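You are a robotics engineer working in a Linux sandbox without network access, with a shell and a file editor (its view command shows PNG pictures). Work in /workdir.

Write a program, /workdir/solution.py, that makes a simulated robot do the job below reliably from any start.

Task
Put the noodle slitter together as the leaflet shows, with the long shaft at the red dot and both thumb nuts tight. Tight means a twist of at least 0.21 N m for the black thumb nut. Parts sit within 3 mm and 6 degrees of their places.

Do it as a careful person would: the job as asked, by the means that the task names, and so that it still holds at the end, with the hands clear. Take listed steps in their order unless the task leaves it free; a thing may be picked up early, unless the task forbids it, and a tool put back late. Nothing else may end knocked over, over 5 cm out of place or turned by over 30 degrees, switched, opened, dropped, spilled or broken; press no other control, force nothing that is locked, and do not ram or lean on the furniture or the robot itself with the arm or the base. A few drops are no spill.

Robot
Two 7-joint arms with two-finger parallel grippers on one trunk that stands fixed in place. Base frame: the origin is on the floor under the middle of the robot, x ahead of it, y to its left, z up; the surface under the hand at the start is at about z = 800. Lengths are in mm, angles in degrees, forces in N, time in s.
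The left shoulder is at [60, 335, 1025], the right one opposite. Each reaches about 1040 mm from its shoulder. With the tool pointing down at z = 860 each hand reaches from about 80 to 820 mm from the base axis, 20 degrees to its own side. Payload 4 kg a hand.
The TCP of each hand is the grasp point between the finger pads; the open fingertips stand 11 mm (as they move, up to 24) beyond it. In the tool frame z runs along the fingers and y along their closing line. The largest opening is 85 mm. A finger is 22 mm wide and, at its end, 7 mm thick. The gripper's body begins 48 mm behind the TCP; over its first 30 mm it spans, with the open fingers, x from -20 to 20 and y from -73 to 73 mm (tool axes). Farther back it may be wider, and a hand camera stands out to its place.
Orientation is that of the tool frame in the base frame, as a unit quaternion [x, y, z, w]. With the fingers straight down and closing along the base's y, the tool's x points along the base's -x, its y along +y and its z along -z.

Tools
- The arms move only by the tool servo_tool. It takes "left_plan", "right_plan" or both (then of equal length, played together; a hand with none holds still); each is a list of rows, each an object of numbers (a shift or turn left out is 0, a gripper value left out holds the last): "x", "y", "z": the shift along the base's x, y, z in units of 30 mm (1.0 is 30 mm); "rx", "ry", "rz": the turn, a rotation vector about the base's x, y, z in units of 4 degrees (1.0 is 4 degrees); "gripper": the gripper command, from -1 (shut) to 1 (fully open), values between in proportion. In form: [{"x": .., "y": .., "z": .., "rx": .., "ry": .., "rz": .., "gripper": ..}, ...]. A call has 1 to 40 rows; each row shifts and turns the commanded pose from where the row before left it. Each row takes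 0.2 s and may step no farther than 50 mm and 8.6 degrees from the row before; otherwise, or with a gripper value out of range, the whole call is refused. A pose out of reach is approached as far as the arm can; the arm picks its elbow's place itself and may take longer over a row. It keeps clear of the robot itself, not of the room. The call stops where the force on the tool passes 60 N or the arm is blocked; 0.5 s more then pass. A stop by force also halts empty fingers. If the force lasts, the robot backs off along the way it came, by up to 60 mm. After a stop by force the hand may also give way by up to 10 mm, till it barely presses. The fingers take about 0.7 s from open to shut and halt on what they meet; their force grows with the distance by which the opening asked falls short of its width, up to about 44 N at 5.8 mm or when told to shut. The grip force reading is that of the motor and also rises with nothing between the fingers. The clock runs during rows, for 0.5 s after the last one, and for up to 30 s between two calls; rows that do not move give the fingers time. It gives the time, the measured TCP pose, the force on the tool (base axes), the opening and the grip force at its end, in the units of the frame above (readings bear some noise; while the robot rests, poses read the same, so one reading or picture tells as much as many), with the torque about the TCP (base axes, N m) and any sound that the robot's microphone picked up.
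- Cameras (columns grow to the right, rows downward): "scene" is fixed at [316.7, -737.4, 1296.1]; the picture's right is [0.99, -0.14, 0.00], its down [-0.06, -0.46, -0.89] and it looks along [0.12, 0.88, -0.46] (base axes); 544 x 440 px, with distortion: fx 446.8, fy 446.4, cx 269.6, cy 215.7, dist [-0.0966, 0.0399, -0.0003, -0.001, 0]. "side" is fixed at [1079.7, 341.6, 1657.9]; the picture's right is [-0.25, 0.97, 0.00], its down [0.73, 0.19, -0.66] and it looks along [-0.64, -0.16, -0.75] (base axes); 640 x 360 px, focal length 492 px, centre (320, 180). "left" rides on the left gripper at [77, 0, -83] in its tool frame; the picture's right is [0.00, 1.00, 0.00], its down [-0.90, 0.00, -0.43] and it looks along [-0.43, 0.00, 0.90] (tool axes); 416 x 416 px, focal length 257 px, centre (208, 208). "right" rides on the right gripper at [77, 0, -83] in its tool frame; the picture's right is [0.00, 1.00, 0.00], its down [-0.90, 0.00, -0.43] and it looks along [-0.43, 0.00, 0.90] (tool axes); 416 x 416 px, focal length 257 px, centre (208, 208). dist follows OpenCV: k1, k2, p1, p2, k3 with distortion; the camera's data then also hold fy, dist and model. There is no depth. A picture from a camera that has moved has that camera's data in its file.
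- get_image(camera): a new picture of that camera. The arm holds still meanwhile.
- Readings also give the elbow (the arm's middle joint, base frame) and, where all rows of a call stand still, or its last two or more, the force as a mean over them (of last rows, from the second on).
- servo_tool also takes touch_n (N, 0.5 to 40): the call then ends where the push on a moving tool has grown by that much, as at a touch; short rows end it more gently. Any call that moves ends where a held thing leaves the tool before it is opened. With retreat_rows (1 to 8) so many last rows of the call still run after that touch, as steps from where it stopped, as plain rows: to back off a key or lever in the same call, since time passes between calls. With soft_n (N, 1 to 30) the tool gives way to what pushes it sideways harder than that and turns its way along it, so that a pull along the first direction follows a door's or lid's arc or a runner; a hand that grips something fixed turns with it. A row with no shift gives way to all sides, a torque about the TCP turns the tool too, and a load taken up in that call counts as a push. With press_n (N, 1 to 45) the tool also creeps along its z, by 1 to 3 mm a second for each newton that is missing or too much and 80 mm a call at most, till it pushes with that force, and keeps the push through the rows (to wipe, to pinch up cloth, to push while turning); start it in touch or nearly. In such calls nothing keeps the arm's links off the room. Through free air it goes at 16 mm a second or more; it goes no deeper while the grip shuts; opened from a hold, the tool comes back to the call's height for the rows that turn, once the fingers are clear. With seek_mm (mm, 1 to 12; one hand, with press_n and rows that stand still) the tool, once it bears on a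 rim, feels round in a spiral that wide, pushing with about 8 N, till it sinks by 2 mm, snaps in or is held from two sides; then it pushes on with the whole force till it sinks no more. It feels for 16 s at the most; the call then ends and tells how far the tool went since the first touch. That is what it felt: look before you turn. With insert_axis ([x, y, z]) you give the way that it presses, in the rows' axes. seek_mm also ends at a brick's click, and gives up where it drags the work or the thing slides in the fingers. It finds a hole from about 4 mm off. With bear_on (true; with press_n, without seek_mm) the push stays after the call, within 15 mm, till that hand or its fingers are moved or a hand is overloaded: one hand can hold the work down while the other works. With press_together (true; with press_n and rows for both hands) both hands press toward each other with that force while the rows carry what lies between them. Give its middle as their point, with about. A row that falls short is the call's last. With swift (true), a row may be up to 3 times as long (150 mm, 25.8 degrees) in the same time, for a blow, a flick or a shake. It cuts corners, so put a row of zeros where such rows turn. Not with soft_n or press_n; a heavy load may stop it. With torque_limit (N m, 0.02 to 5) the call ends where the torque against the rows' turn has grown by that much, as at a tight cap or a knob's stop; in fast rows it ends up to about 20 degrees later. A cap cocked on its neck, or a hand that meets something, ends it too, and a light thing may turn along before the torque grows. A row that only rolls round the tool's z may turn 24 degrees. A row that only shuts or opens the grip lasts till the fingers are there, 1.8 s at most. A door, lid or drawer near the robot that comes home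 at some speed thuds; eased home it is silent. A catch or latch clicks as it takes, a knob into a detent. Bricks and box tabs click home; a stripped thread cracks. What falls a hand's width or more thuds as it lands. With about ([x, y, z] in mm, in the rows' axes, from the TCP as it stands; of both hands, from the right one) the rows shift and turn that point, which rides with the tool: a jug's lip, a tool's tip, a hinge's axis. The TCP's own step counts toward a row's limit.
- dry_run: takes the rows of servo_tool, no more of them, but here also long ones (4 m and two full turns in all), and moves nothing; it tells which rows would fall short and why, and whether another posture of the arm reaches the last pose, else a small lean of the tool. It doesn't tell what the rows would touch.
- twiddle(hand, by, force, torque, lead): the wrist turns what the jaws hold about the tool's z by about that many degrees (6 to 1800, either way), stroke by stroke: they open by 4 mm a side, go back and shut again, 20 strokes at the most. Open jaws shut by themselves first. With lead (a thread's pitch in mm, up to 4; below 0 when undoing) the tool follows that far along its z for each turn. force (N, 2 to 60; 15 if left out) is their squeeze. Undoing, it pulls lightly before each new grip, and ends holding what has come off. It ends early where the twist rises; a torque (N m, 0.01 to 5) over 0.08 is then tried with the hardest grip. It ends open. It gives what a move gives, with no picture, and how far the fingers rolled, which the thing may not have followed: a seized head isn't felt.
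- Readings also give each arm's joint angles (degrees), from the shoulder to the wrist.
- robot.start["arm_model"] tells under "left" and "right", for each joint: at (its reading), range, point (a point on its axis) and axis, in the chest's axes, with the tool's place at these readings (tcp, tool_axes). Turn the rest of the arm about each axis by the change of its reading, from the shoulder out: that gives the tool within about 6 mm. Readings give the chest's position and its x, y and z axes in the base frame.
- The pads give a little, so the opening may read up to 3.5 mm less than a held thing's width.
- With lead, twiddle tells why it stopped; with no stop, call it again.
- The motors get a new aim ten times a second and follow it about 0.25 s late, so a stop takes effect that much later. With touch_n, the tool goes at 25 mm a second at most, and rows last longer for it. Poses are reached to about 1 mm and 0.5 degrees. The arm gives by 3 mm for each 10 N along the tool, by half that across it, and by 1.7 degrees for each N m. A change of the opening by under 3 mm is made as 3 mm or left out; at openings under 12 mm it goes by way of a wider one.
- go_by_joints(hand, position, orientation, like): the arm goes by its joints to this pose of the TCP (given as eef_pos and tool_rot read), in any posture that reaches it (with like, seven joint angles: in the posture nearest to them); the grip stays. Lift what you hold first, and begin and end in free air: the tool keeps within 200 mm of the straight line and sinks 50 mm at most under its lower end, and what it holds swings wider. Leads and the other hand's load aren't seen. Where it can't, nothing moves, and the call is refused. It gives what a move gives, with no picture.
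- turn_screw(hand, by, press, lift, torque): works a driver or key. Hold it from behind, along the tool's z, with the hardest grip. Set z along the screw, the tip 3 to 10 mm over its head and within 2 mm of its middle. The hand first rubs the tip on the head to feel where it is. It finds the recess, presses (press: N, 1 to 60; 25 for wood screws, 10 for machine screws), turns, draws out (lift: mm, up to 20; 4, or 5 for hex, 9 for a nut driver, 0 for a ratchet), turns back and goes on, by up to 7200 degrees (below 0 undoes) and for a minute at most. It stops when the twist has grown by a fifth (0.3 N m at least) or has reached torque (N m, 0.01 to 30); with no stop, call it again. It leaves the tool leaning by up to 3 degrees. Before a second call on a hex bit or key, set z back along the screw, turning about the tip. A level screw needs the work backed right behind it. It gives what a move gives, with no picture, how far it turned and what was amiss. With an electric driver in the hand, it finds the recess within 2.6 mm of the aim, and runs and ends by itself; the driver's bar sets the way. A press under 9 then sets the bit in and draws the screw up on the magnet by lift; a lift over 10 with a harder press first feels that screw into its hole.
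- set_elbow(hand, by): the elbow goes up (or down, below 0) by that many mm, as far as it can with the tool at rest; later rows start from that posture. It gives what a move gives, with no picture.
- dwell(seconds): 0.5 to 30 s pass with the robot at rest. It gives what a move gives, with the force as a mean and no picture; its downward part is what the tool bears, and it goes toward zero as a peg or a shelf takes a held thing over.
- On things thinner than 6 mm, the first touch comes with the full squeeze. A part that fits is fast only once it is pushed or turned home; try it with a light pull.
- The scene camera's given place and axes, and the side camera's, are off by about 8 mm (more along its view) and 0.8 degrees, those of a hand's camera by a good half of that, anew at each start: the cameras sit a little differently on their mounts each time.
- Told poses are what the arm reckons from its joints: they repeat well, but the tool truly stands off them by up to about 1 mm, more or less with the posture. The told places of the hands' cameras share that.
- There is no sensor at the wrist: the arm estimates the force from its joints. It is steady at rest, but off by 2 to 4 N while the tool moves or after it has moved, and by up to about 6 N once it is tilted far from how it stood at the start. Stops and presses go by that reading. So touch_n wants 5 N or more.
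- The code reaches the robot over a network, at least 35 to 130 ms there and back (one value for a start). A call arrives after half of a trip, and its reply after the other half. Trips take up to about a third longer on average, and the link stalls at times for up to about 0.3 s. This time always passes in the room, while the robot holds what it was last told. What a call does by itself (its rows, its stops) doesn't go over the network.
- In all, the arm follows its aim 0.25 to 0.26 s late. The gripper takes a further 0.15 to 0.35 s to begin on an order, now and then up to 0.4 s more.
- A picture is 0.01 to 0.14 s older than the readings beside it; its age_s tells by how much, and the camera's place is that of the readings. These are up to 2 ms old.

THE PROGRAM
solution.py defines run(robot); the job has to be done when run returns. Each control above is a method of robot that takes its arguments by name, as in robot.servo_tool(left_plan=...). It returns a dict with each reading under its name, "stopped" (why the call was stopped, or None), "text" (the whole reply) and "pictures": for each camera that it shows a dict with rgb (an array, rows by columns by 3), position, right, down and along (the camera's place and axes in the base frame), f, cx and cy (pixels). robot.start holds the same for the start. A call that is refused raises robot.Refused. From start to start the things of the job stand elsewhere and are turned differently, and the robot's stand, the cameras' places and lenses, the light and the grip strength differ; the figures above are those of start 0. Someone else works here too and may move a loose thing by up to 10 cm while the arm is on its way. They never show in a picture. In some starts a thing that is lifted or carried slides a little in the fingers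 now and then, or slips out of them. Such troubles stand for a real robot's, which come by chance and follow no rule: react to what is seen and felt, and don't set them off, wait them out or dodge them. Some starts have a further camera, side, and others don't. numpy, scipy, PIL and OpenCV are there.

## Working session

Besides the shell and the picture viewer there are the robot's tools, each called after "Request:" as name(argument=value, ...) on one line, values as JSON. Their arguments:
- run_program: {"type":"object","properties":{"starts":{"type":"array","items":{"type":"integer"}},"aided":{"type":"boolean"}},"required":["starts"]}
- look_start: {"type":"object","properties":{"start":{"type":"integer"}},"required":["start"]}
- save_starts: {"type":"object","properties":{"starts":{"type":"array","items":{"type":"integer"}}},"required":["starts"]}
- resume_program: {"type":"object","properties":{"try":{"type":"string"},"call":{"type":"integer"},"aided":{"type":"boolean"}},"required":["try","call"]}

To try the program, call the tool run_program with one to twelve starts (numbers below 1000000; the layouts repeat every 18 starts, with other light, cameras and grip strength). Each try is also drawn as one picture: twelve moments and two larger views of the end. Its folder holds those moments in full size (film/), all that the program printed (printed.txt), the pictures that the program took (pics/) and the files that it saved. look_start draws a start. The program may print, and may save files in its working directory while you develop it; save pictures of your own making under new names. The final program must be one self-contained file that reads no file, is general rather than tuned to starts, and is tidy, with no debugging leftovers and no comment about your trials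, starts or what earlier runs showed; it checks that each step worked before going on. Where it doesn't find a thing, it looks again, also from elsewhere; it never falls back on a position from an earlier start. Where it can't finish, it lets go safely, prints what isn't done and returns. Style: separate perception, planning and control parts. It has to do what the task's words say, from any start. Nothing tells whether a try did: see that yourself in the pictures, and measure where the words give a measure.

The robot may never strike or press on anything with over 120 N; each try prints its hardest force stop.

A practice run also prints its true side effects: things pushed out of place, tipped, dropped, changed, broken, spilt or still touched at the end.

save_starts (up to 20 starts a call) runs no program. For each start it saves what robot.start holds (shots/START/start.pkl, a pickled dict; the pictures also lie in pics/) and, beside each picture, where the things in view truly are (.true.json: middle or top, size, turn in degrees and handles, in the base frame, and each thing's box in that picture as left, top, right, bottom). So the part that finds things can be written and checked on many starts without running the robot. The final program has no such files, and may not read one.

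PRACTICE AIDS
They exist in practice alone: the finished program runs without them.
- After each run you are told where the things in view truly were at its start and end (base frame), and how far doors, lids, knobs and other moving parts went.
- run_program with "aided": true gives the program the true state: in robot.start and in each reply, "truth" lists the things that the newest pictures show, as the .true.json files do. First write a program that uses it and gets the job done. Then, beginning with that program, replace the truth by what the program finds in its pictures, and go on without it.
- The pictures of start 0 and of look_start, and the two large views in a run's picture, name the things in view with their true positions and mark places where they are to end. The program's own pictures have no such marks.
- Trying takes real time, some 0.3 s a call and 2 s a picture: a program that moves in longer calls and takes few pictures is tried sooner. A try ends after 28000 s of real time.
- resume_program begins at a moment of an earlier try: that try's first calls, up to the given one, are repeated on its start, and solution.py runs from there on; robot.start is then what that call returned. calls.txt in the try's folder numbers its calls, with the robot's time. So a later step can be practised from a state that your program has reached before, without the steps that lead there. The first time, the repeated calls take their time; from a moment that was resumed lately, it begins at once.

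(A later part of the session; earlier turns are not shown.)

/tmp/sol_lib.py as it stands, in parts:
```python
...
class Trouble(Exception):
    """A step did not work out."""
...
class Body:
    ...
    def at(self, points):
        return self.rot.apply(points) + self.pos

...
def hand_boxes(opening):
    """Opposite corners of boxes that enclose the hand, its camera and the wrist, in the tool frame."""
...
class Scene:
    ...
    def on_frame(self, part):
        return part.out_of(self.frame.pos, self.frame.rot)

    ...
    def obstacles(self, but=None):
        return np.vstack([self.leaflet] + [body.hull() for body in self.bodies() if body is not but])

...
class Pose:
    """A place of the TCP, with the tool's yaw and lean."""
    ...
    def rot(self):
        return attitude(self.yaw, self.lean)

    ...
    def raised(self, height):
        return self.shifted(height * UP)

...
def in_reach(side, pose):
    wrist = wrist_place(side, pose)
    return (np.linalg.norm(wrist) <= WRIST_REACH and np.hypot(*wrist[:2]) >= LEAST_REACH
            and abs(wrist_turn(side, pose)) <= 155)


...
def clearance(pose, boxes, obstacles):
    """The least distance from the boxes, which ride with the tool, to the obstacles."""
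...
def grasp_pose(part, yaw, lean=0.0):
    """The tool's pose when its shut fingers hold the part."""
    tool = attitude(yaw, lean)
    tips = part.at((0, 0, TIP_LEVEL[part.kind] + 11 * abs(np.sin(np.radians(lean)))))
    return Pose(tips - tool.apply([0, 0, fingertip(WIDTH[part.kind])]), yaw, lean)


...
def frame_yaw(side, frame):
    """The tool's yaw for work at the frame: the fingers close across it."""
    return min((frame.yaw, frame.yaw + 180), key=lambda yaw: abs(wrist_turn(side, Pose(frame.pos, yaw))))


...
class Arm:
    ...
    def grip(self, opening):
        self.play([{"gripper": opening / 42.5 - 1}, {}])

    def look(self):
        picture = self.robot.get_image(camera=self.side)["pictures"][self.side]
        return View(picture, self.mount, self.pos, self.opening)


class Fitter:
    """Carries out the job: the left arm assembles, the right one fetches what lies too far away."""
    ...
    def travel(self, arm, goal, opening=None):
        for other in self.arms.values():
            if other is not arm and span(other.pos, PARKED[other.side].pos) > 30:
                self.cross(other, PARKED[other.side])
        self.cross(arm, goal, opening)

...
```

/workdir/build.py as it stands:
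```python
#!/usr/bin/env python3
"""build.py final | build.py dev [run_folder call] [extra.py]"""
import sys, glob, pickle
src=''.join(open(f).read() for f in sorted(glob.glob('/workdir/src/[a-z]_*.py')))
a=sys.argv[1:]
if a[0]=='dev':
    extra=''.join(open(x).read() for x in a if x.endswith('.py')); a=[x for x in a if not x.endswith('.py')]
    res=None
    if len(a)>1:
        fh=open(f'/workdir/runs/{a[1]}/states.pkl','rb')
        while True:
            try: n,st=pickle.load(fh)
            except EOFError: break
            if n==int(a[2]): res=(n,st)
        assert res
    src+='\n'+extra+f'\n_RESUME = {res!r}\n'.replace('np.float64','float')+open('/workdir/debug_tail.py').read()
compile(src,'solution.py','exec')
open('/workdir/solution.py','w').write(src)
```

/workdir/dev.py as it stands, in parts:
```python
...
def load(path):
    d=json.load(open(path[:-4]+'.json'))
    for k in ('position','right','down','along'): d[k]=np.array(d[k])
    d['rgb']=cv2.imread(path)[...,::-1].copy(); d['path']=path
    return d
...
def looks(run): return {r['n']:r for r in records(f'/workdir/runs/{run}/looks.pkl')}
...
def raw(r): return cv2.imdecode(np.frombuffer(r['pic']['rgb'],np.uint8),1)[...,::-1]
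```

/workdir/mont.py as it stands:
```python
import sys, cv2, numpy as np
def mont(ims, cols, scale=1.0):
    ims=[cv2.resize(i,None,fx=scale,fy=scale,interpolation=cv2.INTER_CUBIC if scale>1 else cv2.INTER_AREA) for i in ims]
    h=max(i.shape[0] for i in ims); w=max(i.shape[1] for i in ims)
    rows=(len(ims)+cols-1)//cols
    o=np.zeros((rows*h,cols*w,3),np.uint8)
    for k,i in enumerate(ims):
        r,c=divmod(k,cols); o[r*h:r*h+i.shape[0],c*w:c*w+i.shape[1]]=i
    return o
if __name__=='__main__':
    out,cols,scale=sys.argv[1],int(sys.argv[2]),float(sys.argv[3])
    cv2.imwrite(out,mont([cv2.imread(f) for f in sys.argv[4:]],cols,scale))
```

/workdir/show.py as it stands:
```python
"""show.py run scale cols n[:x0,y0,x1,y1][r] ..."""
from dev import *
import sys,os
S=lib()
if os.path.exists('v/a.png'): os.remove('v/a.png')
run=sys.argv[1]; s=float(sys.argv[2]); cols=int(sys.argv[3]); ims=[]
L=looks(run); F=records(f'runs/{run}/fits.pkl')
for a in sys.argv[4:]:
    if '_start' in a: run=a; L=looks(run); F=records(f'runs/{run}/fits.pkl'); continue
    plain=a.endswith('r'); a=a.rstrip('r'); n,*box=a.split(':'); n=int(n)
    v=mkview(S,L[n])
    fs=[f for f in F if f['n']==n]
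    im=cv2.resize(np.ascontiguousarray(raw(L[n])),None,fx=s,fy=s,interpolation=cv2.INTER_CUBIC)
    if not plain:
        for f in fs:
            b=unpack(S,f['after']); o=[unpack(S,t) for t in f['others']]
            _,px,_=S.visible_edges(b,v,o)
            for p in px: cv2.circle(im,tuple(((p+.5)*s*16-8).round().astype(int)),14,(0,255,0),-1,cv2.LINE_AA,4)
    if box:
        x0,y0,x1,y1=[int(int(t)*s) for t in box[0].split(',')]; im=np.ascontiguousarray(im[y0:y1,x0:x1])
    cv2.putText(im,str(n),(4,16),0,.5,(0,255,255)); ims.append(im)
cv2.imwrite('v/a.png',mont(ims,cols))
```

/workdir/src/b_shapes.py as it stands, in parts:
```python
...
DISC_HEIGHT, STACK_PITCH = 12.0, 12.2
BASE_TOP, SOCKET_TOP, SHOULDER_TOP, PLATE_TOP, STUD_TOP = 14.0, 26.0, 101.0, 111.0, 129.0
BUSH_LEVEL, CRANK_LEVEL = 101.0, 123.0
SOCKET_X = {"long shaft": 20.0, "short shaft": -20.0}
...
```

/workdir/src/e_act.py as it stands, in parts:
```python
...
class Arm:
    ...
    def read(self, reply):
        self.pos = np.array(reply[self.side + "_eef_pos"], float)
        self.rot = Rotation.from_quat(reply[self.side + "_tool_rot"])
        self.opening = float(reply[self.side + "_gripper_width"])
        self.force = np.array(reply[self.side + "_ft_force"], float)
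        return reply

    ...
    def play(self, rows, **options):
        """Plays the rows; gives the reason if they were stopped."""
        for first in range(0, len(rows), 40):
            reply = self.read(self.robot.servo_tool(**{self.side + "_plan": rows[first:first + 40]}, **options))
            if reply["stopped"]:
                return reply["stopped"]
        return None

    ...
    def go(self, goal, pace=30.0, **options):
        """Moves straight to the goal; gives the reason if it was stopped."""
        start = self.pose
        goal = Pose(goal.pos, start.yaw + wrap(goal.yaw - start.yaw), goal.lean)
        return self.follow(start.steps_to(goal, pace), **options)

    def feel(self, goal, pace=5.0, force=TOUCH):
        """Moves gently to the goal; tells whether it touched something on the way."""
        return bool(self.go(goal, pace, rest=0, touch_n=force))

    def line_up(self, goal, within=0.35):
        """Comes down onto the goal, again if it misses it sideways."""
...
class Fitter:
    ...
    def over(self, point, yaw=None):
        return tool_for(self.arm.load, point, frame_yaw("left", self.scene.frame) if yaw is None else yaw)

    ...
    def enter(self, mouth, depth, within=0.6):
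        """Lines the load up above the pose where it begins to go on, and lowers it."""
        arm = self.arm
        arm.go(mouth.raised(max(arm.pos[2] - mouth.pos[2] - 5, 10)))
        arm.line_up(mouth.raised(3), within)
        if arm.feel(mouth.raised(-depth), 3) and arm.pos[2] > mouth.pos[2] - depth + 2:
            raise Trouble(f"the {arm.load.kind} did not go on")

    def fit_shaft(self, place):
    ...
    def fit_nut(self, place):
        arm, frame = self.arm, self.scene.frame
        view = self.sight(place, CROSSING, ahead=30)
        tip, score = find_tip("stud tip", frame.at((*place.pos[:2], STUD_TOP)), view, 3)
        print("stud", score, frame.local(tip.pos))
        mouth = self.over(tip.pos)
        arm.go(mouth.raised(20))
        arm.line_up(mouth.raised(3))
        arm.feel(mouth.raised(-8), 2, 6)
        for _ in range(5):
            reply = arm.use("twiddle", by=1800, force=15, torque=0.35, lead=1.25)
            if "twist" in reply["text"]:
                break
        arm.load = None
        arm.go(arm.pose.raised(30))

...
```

View /workdir/v/a.png

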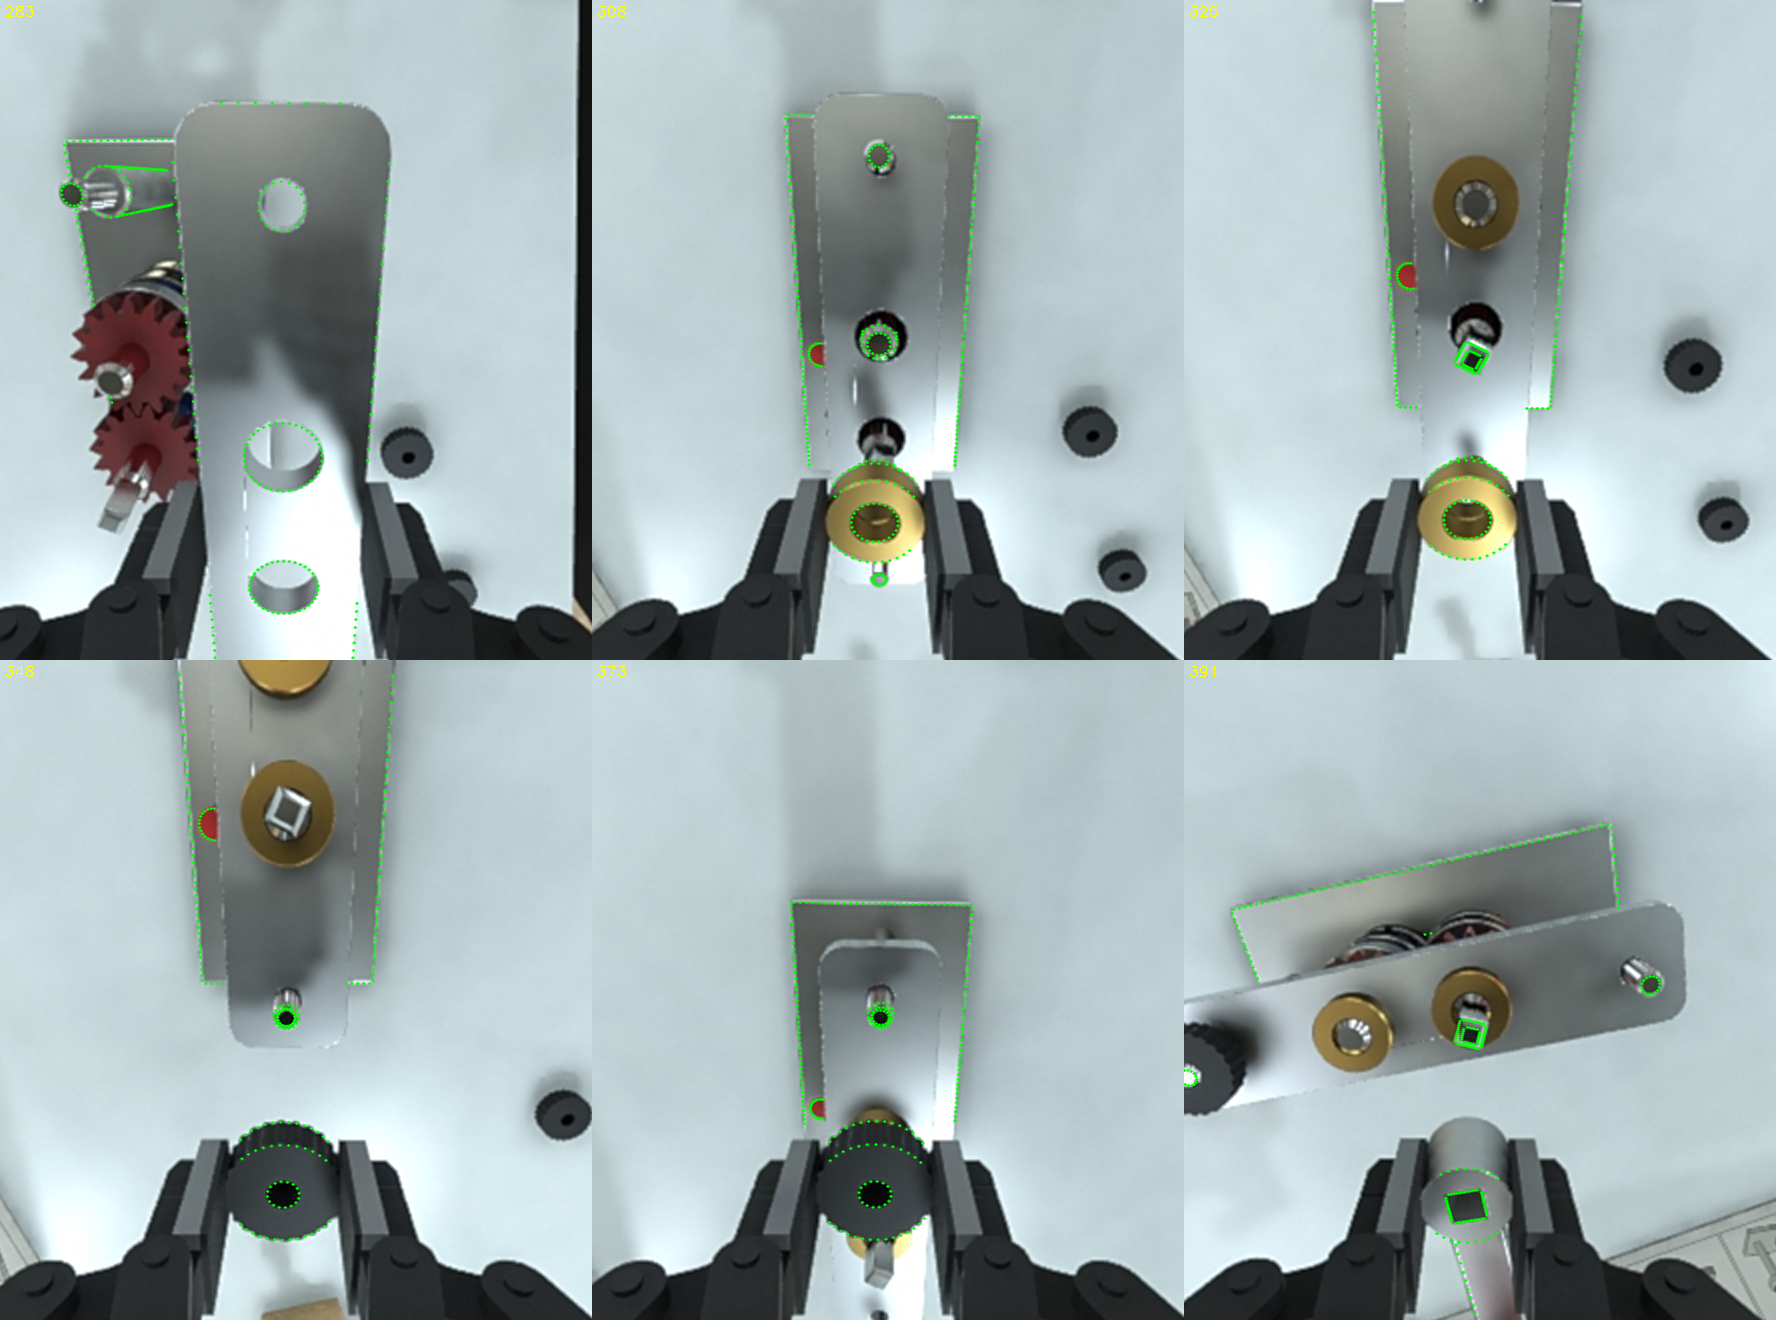

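```bash
cd /workdir && sed -n '1p;275,278p' runs/010_start3/calls.txt; python3 - <<'EOF'
p='src/b_shapes.py'; s=open(p).read()
s=s.replace("14.0, 26.0, 101.0, 111.0, 129.0","14.0, 26.0, 102.0, 112.0, 129.0").replace("BUSH_LEVEL, CRANK_LEVEL = 101.0, 123.0","BUSH_LEVEL, CRANK_LEVEL = 102.5, 123.0")
open(p,'w').write(s)
p='src/e_act.py'; s=open(p).read()
s=s.replace('''        if arm.feel(mouth.raised(-depth), 3) and arm.pos[2] > mouth.pos[2] - depth + 2:
            raise Trouble(f"the {arm.load.kind} did not go on")
''','''        if arm.feel(mouth.raised(-depth), 2, 6) and arm.pos[2] > mouth.pos[2] - 3:
            arm.play([{}] * 3, press_n=8, seek_mm=3)
            print("after seek", mouth.rot.inv().apply(arm.pos - mouth.pos))
            if arm.pos[2] > mouth.pos[2] - 3:
                raise Trouble(f"the {arm.load.kind} did not go on")
''')
s=s.replace('''        mouth = self.over(tip.pos)
        arm.go(mouth.raised(20))
        arm.line_up(mouth.raised(3))
        arm.feel(mouth.raised(-8), 2, 6)
''','''        self.enter(self.over(tip.pos + [0, -1.2 * (place.pos[0] > 0), 0]), 15)
''')
s=s.replace('''            if "twist" in reply["text"]:''','''            if reply["stopped"]:''')
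open(p,'w').write(s)
EOF
python3 build.py dev 010_start3 340
```

```text
1 6.6 s go_by_joints
275 522.0 s get_image
276 525.0 s servo_tool
277 525.1 s get_image
278 526.3 s servo_tool
```

Request:
resume_program(try="010_start3", call=340)

```text
start 3: the program ran to its end; ended at 1082 s after 54 calls; force stops 0; side effects: none; picture: runs/011_start3/film.png
truly, at the start (base frame, mm): slitter frame middle [429.0, 92.0, 865.0], turned 78.0 degrees; short shaft middle [484.0, 576.0, 861.0], turned -86.0 degrees; long shaft middle [488.0, 526.0, 871.0], turned -86.0 degrees; steel slitting ring middle [606.0, 327.0, 806.0], turned -63.0 degrees; blue spacer middle [442.0, -119.0, 806.0], turned -53.0 degrees; steel slitting ring middle [399.0, 525.0, 806.0], turned -124.0 degrees; blue spacer middle [265.0, 7.0, 806.0], turned -66.0 degrees; steel slitting ring middle [244.0, 606.0, 806.0], turned 11.0 degrees; blue spacer middle [320.0, 115.0, 806.0], turned 104.0 degrees; steel slitting ring middle [387.0, 380.0, 806.0], turned 149.0 degrees; blue spacer middle [438.0, 268.0, 806.0], turned 68.0 degrees; steel slitting ring middle [578.0, 404.0, 806.0], turned -11.0 degrees; blue spacer middle [479.0, -198.0, 806.0], turned -169.0 degrees; red gear middle [582.0, 101.0, 806.0], turned 96.0 degrees; red gear middle [370.0, -160.0, 806.0], turned -48.0 degrees; bearing plate middle [580.0, -44.0, 805.0], turned -92.0 degrees
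truly, at the end (base frame, mm): slitter frame middle [429.0, 92.0, 865.0], turned 78.0 degrees; short shaft middle [425.0, 72.0, 869.0], turned 95.0 degrees; long shaft middle [433.0, 111.0, 879.0], turned 168.0 degrees; steel slitting ring middle [433.0, 112.0, 844.0], turned 44.0 degrees; steel slitting ring middle [433.0, 111.0, 869.0], turned 102.0 degrees; blue spacer middle [433.0, 111.0, 857.0], turned -111.0 degrees; steel slitting ring middle [425.0, 72.0, 881.0], turned -151.0 degrees; blue spacer middle [433.0, 112.0, 832.0], turned 64.0 degrees; steel slitting ring middle [425.0, 72.0, 832.0], turned 76.0 degrees; steel slitting ring middle [425.0, 72.0, 856.0], turned -115.0 degrees; blue spacer middle [433.0, 111.0, 881.0], turned 132.0 degrees; red gear middle [425.0, 72.0, 893.0], turned 52.0 degrees; red gear middle [433.0, 111.0, 893.0], turned -89.0 degrees; bearing plate middle [429.0, 92.0, 907.0], turned -102.0 degrees; brass bush middle [425.0, 72.0, 912.0], turned -17.0 degrees; brass bush middle [433.0, 111.0, 912.0], turned 77.0 degrees
.21, 0.06] w 44.8 stop=
     TEXT fingers rolled: 720.0 | strokes: 5
  #372 twiddle {'hand': 'left', 'by': 1800, 'force': 15, 'torque': 0.35, 'lead': 1.25} pos [413.7, 18.6, 940.7] F [0.4, 0.4, -1.7] T [-0.22, 0.07, -0.04] w 44.0 stop=the twist at the wrist rose to the torque asked for
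     TEXT fingers rolled: 585.0 | strokes: 6 | stopped: the twist at the wrist rose to the torque asked for
  fit#375 refit_frame frame m=0.65 pos [429.9   92.71 800.49] d [ 0.35 -0.14  0.  ] yaw 77.7 (+0.1) tilt 0.0
  fit#375 check_part nut m=0.69 pos [413.67  18.23 912.25] d [-0.22 -1.21 -0.23] yaw 77.7 (+0.0) tilt 0.4
== call 375 t=1039.3 step 19 crank
  fit#377 refit_loose rack m=0.62 pos [488.83 515.64 800.49] d [ 0.42 -0.49  0.  ] yaw -85.9 (+0.0) tilt 0.0
  fit#377 refit_loose crank m=0.69 pos [492.19 463.61 827.06] d [ 0.35 -1.74  0.43] yaw -86.1 (+0.0) tilt 0.5
  #379 servo_tool {'touch_n': 8.0} pos [492.4, 463.8, 857.3] F [0.9, 0.7, 1.8] T [-0.09, 0.16, -0.03] w 40.4 stop=
  #380 grip 0 -> 22.0 pos [492.4 463.8 857.6] F [1.4 0.9 1. ]
  fit#384 inspect_load crank m=0.79 pos [459.97  98.51 961.62] d [ 0.52 -0.25  0.96] yaw -12.7 (-0.4) tilt 0.6
  fit#384 refit_frame frame m=0.66 pos [429.83  91.54 800.49] d [-0.07 -1.17  0.  ] yaw 77.8 (+0.1) tilt 0.0
  tip#384 square tip m=0.74 off [-0.78  0.39  0.  ] yaw -38.3
  #386 line_up in 1: err [-0.43  0.4   0.64] yaw 0.30 lean -0.2
  #387 servo_tool {'touch_n': 6} pos [433.5, 110.6, 971.1] F [0.7, 0.6, 0.7] T [-0.05, 0.09, 0.0] w 22.0 stop=row 6 (left hand): TOUCH
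  #388 servo_tool {'press_n': 8, 'seek_mm': 3} pos [434.8, 108.9, 951.2] F [0.9, 0.3, 3.2] T [-0.13, 0.08, 0.08] w 22.0 stop=row 3 (left hand): it sank and bears again, or is held from two sides; the commanded pose is now the measured one
     TEXT left joints allow a turn about the tool's z of: [40.0, -360.0] | the left tool went since the first touch: [1.4, -1.0, -20.1] | stopped in row 3 (left hand): it sank and bears again, or is held from two sides; the commanded pose is now the measured one
after seek [-2.82 -0.01 21.85]
  #389 servo_tool {'touch_n': 8.0} pos [434.7, 108.9, 951.2] F [0.8, 1.1, 2.2] T [-0.19, 0.05, 0.05] w 22.0 stop=row 3 (left hand): TOUCH
  #391 grip 38 -> 37.6 pos [435.  108.6 952.1] F [ 1.   0.4 -0.9]
  fit#394 refit_frame frame m=0.66 pos [429.82  91.22 800.49] d [-0.01 -0.31  0.  ] yaw 77.7 (-0.1) tilt 0.0
  fit#394 check_part crank m=0.58 pos [434.9  111.35 921.98] d [ 0.82  0.59 -1.5 ] yaw -12.2 (+0.1) tilt 0.6
END calls 394 t 1082.2
```

```bash
cd /workdir; cut -c1-220 runs/011_start3/printed.txt | head -40; python3 - <<'EOF'
import cv2
im=cv2.imread('runs/011_start3/film.png'); print(im.shape)
EOF
ls runs/011_start3/film; python3 show.py 011_start3 2 2 394r 375r
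```

```text
== call 340 t=None step 17 nut
  fit#342 refit_loose nut m=0.83 pos [322.96 185.09 800.49] d [-0.53  2.09  0.  ] yaw -0.0 (-0.0) tilt 0.0
  #344 servo_tool {'touch_n': 8.0} pos [322.9, 185.0, 829.6] F [1.6, 1.6, 1.1] T [-0.23, 0.16, 0.05] w 48.4 stop=
  #345 grip 0 -> 29.1 pos [323.  185.2 829.6] F [1.6 1.8 1.1]
  fit#348 inspect_load nut m=0.85 pos [453.23 194.79 960.13] d [ 0.17  0.84 -0.46] yaw -26.9 (+0.0) tilt 0.3
  fit#348 refit_frame frame m=0.64 pos [429.57  91.28 800.49] d [-0.35  0.14  0.  ] yaw 77.8 (+0.2) tilt 0.0
  tip#348 stud tip m=0.46 off [0.43 0.22 0.  ] yaw -0.0
stud 0.46025267819363413 [ 75.43   0.22 129.  ]
  #350 line_up in 1: err [-0.3  -0.16 -0.06] yaw 0.07 lean 0.1
  #351 servo_tool {'touch_n': 6} pos [445.0, 162.5, 959.0] F [1.9, 1.2, 1.8] T [-0.23, 0.17, 0.16] w 29.1 stop=row 5 (left hand): TOUCH
  #352 servo_tool {'press_n': 8, 'seek_mm': 3} pos [445.3, 165.4, 949.0] F [2.4, 1.9, 0.8] T [-0.37, 0.46, 0.04] w 29.1 stop=row 3 (left hand): it sank and bears again, or is held from two sides; the commanded pose is no
     TEXT left joints allow a turn about the tool's z of: [160.0, -320.0] | the left tool went since the first touch: [0.2, 2.6, -9.6] | stopped in row 3 (left hand): it sank and bears again, or is held from two sides; t
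after seek [-2.23  0.28 10.06]
  #353 twiddle {'hand': 'left', 'by': 1800, 'force': 15, 'torque': 0.35, 'lead': 1.25} pos [445.1, 165.6, 945.8] F [1.0, 1.6, -1.9] T [-0.14, 0.11, 0.01] w 44.0 stop=
     TEXT fingers rolled: 860.0 | strokes: 6
  #354 twiddle {'hand': 'left', 'by': 1800, 'force': 15, 'torque': 0.35, 'lead': 1.25} pos [445.7, 165.4, 942.7] F [2.3, -0.6, -0.3] T [0.05, 0.33, -0.01] w 44.0 stop=
     TEXT fingers rolled: 720.0 | strokes: 5
  #355 twiddle {'hand': 'left', 'by': 1800, 'force': 15, 'torque': 0.35, 'lead': 1.25} pos [445.7, 165.3, 940.3] F [-0.6, -0.4, -0.6] T [0.08, -0.1, 0.08] w 44.0 stop=the twist at the wrist rose to the torque asked for
     TEXT fingers rolled: 579.0 | strokes: 6 | stopped: the twist at the wrist rose to the torque asked for
  fit#358 refit_frame frame m=0.64 pos [430.16  91.04 800.49] d [ 0.6  -0.24  0.  ] yaw 78.0 (+0.1) tilt 0.0
  fit#358 check_part nut m=0.81 pos [445.72 165.22 912.11] d [-0.06  0.82 -0.37] yaw 78.0 (+0.0) tilt 0.4
== call 358 t=826.3 step 18 nut
  fit#360 refit_loose nut m=0.83 pos [305.37 298.85 800.49] d [-0.83  0.5   0.  ] yaw -0.0 (-0.0) tilt 0.0
  #362 servo_tool {'touch_n': 8.0} pos [306.1, 298.9, 828.7] F [1.5, 0.4, 0.4] T [-0.23, 0.26, 0.03] w 48.0 stop=
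  #363 grip 0 -> 30.0 pos [306.1 299.  828.9] F [1.4 0.4 0.5]
  fit#366 inspect_load nut m=0.78 pos [421.22  48.22 959.33] d [ 0.12  0.29 -0.46] yaw -86.8 (+0.0) tilt 0.3
  fit#366 refit_frame frame m=0.68 pos [429.54  92.85 800.49] d [-0.62  1.81  0.  ] yaw 77.6 (-0.4) tilt 0.0
  tip#366 stud tip m=0.53 off [-0.94  0.11  0.  ] yaw 0.0
stud 0.5253810391620481 [-75.94   0.11 129.  ]
  #368 line_up in 1: err [0.47 0.31 0.25] yaw -0.18 lean 0.1
  #369 servo_tool {'touch_n': 6} pos [413.4, 17.9, 948.6] F [-0.5, 0.3, 1.2] T [0.0, -0.09, 0.17] w 30.0 stop=row 9 (left hand): TOUCH
  #370 twiddle {'hand': 'left', 'by': 1800, 'force': 15, 'torque': 0.35, 'lead': 1.25} pos [413.4, 18.7, 945.1] F [0.8, -0.7, -1.0] T [0.1, 0.18, 0.02] w 44.8 stop=
     TEXT fingers rolled: 870.0 | strokes: 6
  #371 twiddle {'hand': 'left', 'by': 1800, 'force': 15, 'torque': 0.35, 'lead': 1.25} pos [413.9, 18.0, 942.2] F [-1.4, 0.1, -1.1] T [-0.04, -0.21, 0.06] w 44.8 stop=
     TEXT fingers rolled: 720.0 | strokes: 5
  #372 twiddle {'hand': 'left', 'by': 1800, 'force': 15, 'torque': 0.35, 'lead': 1.25} pos [413.7, 18.6, 940.7] F [0.4, 0.4, -1.7] T [-0.22, 0.07, -0.04] w 44.0 stop=the twist at the wrist rose to the torque asked for
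     TEXT fingers rolled: 585.0 | strokes: 6 | stopped: the twist at the wrist rose to the torque asked for
  fit#375 refit_frame frame m=0.65 pos [429.9   92.71 800.49] d [ 0.35 -0.14  0.  ] yaw 77.7 (+0.1) tilt 0.0
  fit#375 check_part nut m=0.69 pos [413.67  18.23 912.25] d [-0.22 -1.21 -0.23] yaw 77.7 (+0.0) tilt 0.4
== call 375 t=1039.3 step 19 crank
(1000, 1280, 3)
00_522s.png
01_551s.png
02_582s.png
03_614s.png
04_696s.png
05_757s.png
06_757s.png
07_822s.png
08_910s.png
09_970s.png
10_1036s.png
11_1082s.png
```

View /workdir/v/a.png

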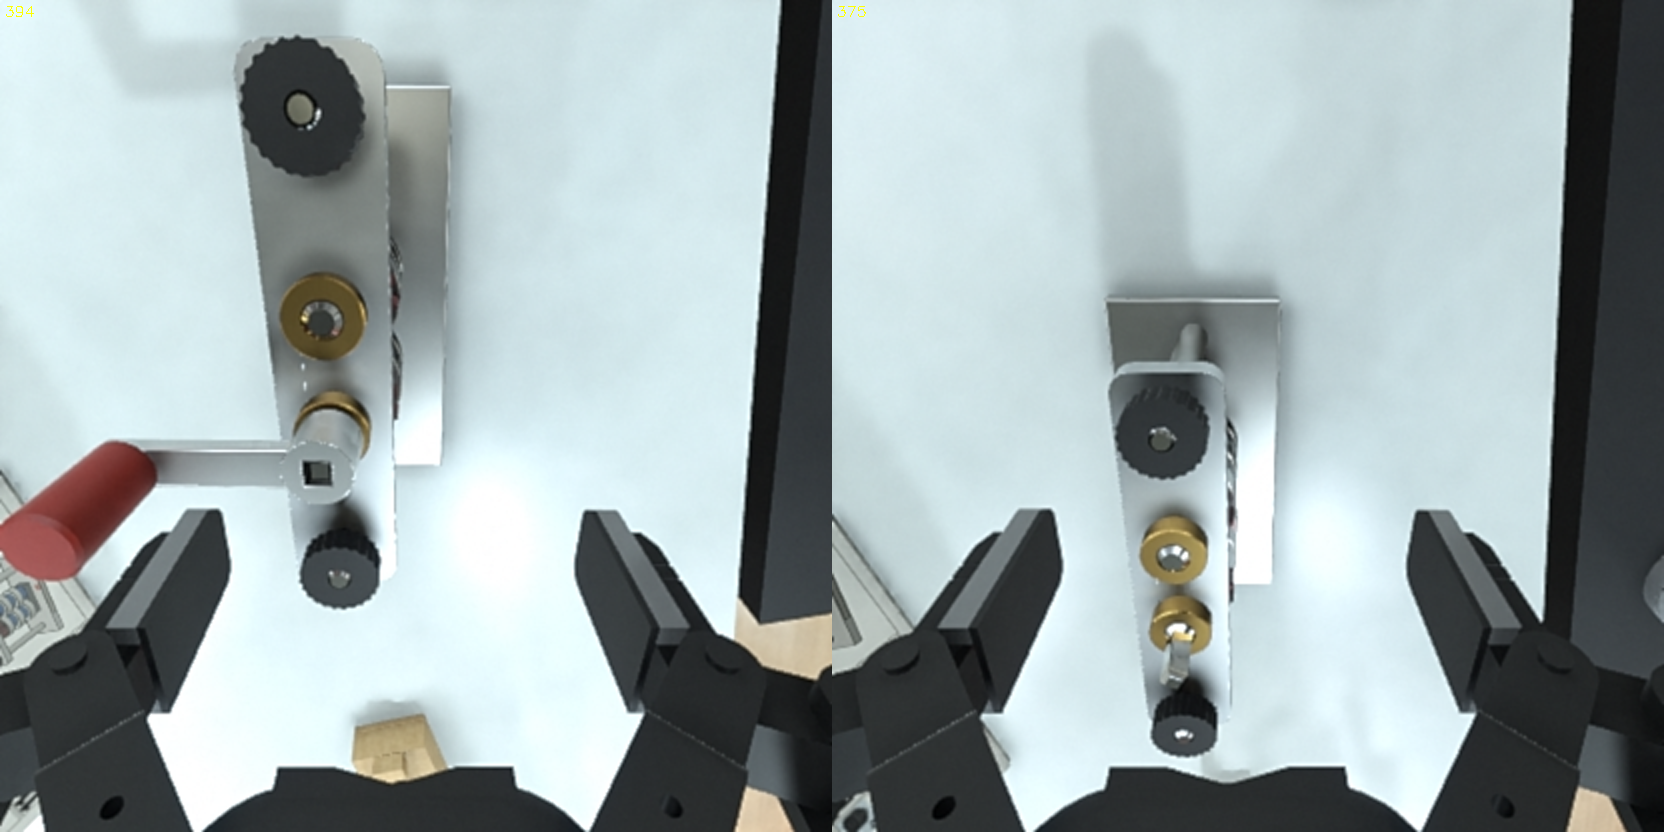

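```bash
cd /workdir && cat > x_torque.py <<'EOF'
def _assemble(self):
    arm, scene = self.arm, self.scene
    fr = scene.frame
    pose = Pose(fr.at((0, -85, 38)), fr.yaw + 90, 30)
    print("clear", clearance(pose, hand_boxes(85), scene.obstacles()), in_reach("left", pose))
    self.travel(arm, pose, 85); arm.look()
    yaw = frame_yaw("left", fr)
    nut = scene.on_frame(self.steps[17])
    g = grasp_pose(nut, yaw + 60)
    self.travel(arm, g.raised(30), 46); arm.feel(g); arm.grip(0)
    for k in range(45):
        r = arm.read(arm.robot.servo_tool(left_plan=[{"rz": -0.25 if k < 12 else -0.75}, {}, {}]))
        print(k, round(arm.pose.yaw - g.yaw, 1), r["left_wrist_torque"], r["left_ft_force"], r["stopped"], [l for l in r["text"].split("\n") if "sound" in l.lower() or "heard" in l.lower()])
    print(r["text"])
    arm.grip(46); arm.go(g.raised(50)); arm.look()
Fitter.assemble = _assemble
EOF
python3 build.py dev 011_start3 375 x_torque.py
```

```text
(no output)
```

Request:
resume_program(try="011_start3", call=375)

```text
start 3: the program ran to its end; ended at 1110 s after 53 calls; force stops 0; side effects: none; picture: runs/012_start3/film.png
truly, at the start (base frame, mm): slitter frame middle [429.0, 92.0, 865.0], turned 78.0 degrees; short shaft middle [484.0, 576.0, 861.0], turned -86.0 degrees; long shaft middle [488.0, 526.0, 871.0], turned -86.0 degrees; steel slitting ring middle [606.0, 327.0, 806.0], turned -63.0 degrees; blue spacer middle [442.0, -119.0, 806.0], turned -53.0 degrees; steel slitting ring middle [399.0, 525.0, 806.0], turned -124.0 degrees; blue spacer middle [265.0, 7.0, 806.0], turned -66.0 degrees; steel slitting ring middle [244.0, 606.0, 806.0], turned 11.0 degrees; blue spacer middle [320.0, 115.0, 806.0],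 turned 104.0 degrees; steel slitting ring middle [387.0, 380.0, 806.0], turned 149.0 degrees; blue spacer middle [438.0, 268.0, 806.0], turned 68.0 degrees; steel slitting ring middle [578.0, 404.0, 806.0], turned -11.0 degrees; blue spacer middle [479.0, -198.0, 806.0], turned -169.0 degrees; red gear middle [582.0, 101.0, 806.0], turned 96.0 degrees; red gear middle [370.0, -160.0, 806.0], turned -48.0 degrees; bearing plate middle [580.0, -44.0, 805.0], turned -92.0 degrees
truly, at the end (base frame, mm): slitter frame middle [429.0, 92.0, 865.0], turned 78.0 degrees; short shaft middle [425.0, 72.0, 869.0], turned 95.0 degrees; long shaft middle [433.0, 112.0, 879.0], turned 141.0 degrees; steel slitting ring middle [434.0, 112.0, 844.0], turned 44.0 degrees; steel slitting ring middle [434.0, 111.0, 869.0], turned 102.0 degrees; blue spacer middle [434.0, 111.0, 857.0], turned -111.0 degrees; steel slitting ring middle [425.0, 72.0, 881.0], turned -151.0 degrees; blue spacer middle [433.0, 112.0, 832.0], turned 64.0 degrees; steel slitting ring middle [425.0, 73.0, 832.0], turned 76.0 degrees; steel slitting ring middle [425.0, 73.0, 856.0], turned -115.0 degrees; blue spacer middle [433.0, 111.0, 881.0], turned 132.0 degrees; red gear middle [425.0, 72.0, 893.0], turned 52.0 degrees; red gear middle [433.0, 111.0, 893.0], turned -89.0 degrees; bearing plate middle [429.0, 92.0, 907.0], turned -102.0 degrees; brass bush middle [425.0, 72.0, 912.0], turned -17.0 degrees; brass bush middle [433.0, 111.0, 912.0], turned 77.0 degrees
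.52] [-0.7, -3.3, 1.6] None []
17 -29.4 [-0.16, 0.1, 0.62] [-0.9, -2.8, 0.0] None []
18 -32.4 [-0.01, 0.31, 0.32] [-2.5, -2.4, 2.3] None []
19 -35.5 [-0.16, 0.14, 0.47] [-1.0, -2.4, 0.4] None []
20 -38.4 [-0.06, 0.32, 0.38] [-1.9, -1.4, 2.9] None []
21 -41.5 [-0.01, 0.09, 0.45] [-2.0, -1.7, -0.5] None []
22 -44.7 [0.03, 0.04, 0.34] [-1.9, -1.9, 0.5] None []
23 -47.5 [-0.1, 0.33, 0.23] [-2.7, -0.5, 1.9] None []
24 -51.1 [0.13, -0.04, 0.07] [-1.9, -2.1, -0.3] None []
25 -53.7 [0.09, 0.02, 0.17] [-2.7, -1.6, -0.4] None []
26 -56.4 [-0.04, 0.48, 0.29] [-2.6, -0.3, 1.7] None []
27 -59.1 [0.09, 0.32, 0.45] [-3.5, -1.2, 0.6] None []
28 -62.3 [-0.15, 0.0, 0.5] [-2.8, -2.0, -0.9] None []
29 -65.1 [-0.26, 0.17, 0.32] [-1.1, 2.5, -0.7] None []
30 -68.5 [-0.17, 0.08, 0.3] [-4.5, 0.9, 2.4] None []
31 -71.5 [0.08, 0.37, 0.25] [-0.9, -1.1, -1.4] None []
32 -74.7 [-0.2, -0.02, 0.21] [-3.6, 1.0, 0.2] None []
33 -77.7 [0.01, 0.09, 0.14] [-0.8, 1.9, -0.2] None []
34 -81.0 [0.04, 0.2, 0.14] [-2.6, 0.4, 0.4] None []
35 -83.8 [-0.12, -0.34, 0.09] [-3.6, 0.2, 0.9] None []
36 -86.3 [-0.02, 0.14, 0.22] [0.6, 0.9, 0.5] None []
37 -89.2 [-0.15, -0.06, 0.66] [-1.0, 0.1, 0.9] None []
38 -92.3 [-0.06, -0.11, 0.53] [0.0, -1.1, -1.4] None []
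39 -95.5 [-0.04, -0.11, 0.56] [-0.6, 0.8, 1.1] None []
40 -98.5 [-0.21, -0.05, 0.31] [2.9, -0.4, -0.3] None []
41 -101.7 [0.04, -0.08, 0.14] [1.1, -1.0, -1.2] None []
42 -104.6 [0.0, 0.09, 0.39] [-0.6, 1.2, 0.9] None []
43 -107.9 [-0.31, -0.2, 0.1] [0.3, -0.5, 0.3] None []
44 -110.7 [0.09, 0.17, 0.22] [0.3, 0.4, -0.1] None []
clock: 1104.7
left_eef_pos: [446.6, 165.9, 940.6]
left_tool_rot: [-0.233, 0.973, -0.001, 0.0]
left_ft_force: [0.3, 0.4, -0.1]
left_mean force: [0.06, 0.26, -0.54]
left_wrist_torque: [0.09, 0.17, 0.22]
left_gripper_width: 29.6
left_grip_force: 40.0
left_joint angles: [-7.8, 28.1, -44.5, 99.5, 22.1, 61.4, 109.1]
left_elbow: [251.1, 363.0, 1397.8]
right_eef_pos: [329.2, -479.6, 1120.3]
right_tool_rot: [1.0, -0.003, 0.0, -0.002]
right_ft_force: [0.5, 0.4, -1.0]
right_mean force: [0.47, 0.4, -0.83]
right_wrist_torque: [-0.05, -0.01, 0.25]
right_gripper_width: 85.2
right_grip_force: 0.1
right_joint angles: [-60.6, 0.1, -30.8, 92.8, -0.2, 87.2, 29.5]
right_elbow: [52.9, -331.1, 1445.9]
left joints allow a turn about the tool's z of: [110.0, -360.0]
chest position: [-0.1, -0.1, 1024.9]
chest axes: [[1.0, 0.0, 0.0], [0.0, 1.0, 0.0], [0.0, 0.0, 1.0]]
  #426 grip 46 -> 46.4 pos [446.7 165.9 940.6] F [ 0.   0.7 -1.1]
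END calls 428 t 1110.0
```

```bash
cd /workdir && cut -c1-120 runs/012_start3/printed.txt | head -21; python3 - <<'EOF'
from dev import *
L=looks('012_start3'); print(list(L))
r=L[min(L)]; im=raw(r)[::-1,::-1]
a=cv2.resize(np.ascontiguousarray(im[140:270,90:330]),None,fx=5,fy=5,interpolation=cv2.INTER_CUBIC)
b=cv2.resize(np.ascontiguousarray(raw(L[max(L)])[100:330,90:330]),None,fx=2.5,fy=2.5,interpolation=cv2.INTER_CUBIC)
cv2.imwrite('v/a.png',mont([a,b],2))
EOF
```

```text
clear 32.60366434124508 True
  #379 servo_tool {'touch_n': 8.0} pos [446.2, 165.7, 941.1] F [0.5, 1.2, 3.1] T [-0.08, 0.09, 0.02] w 46.4 stop=
  #380 grip 0 -> 30.0 pos [445.6 165.1 940.7] F [-1.  -2.3 -0.5]
0 -0.7 [0.2, -0.08, 0.02] [-1.3, -1.7, -0.6] None []
1 -1.6 [0.07, 0.03, 0.26] [-1.2, -1.4, -0.8] None []
2 -2.7 [-0.08, 0.21, 0.24] [0.0, -3.2, -1.4] None []
3 -3.7 [0.01, 0.09, 0.03] [-0.7, -3.3, -0.8] None []
4 -4.7 [0.13, 0.01, 0.03] [0.1, -3.0, -0.3] None []
5 -5.8 [-0.21, 0.29, 0.07] [0.0, -3.2, -0.5] None []
6 -6.9 [0.17, -0.01, 0.11] [-0.7, -3.3, 0.1] None []
7 -7.8 [-0.02, 0.17, 0.23] [0.0, -2.9, 0.6] None []
8 -9.0 [-0.36, 0.18, -0.02] [-1.4, -3.0, 0.2] None []
9 -10.1 [0.02, 0.04, 0.17] [-0.8, -2.9, -0.1] None []
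10 -10.9 [-0.29, 0.23, -0.03] [-1.4, -2.5, -0.1] None []
11 -11.9 [-0.08, 0.27, 0.21] [-0.5, -3.7, -0.5] None []
12 -14.5 [-0.35, 0.55, 0.15] [-0.4, -2.3, 0.5] None []
13 -17.6 [-0.25, 0.17, 0.36] [-2.3, -2.2, 0.9] None []
14 -20.4 [0.14, -0.16, 0.34] [-1.7, -3.6, 1.9] None []
15 -23.3 [-0.15, -0.04, 0.37] [-1.0, -3.1, 2.1] None []
16 -26.1 [-0.02, 0.56, 0.52] [-0.7, -3.3, 1.6] None []
17 -29.4 [-0.16, 0.1, 0.62] [-0.9, -2.8, 0.0] None []
[377, 428]
```

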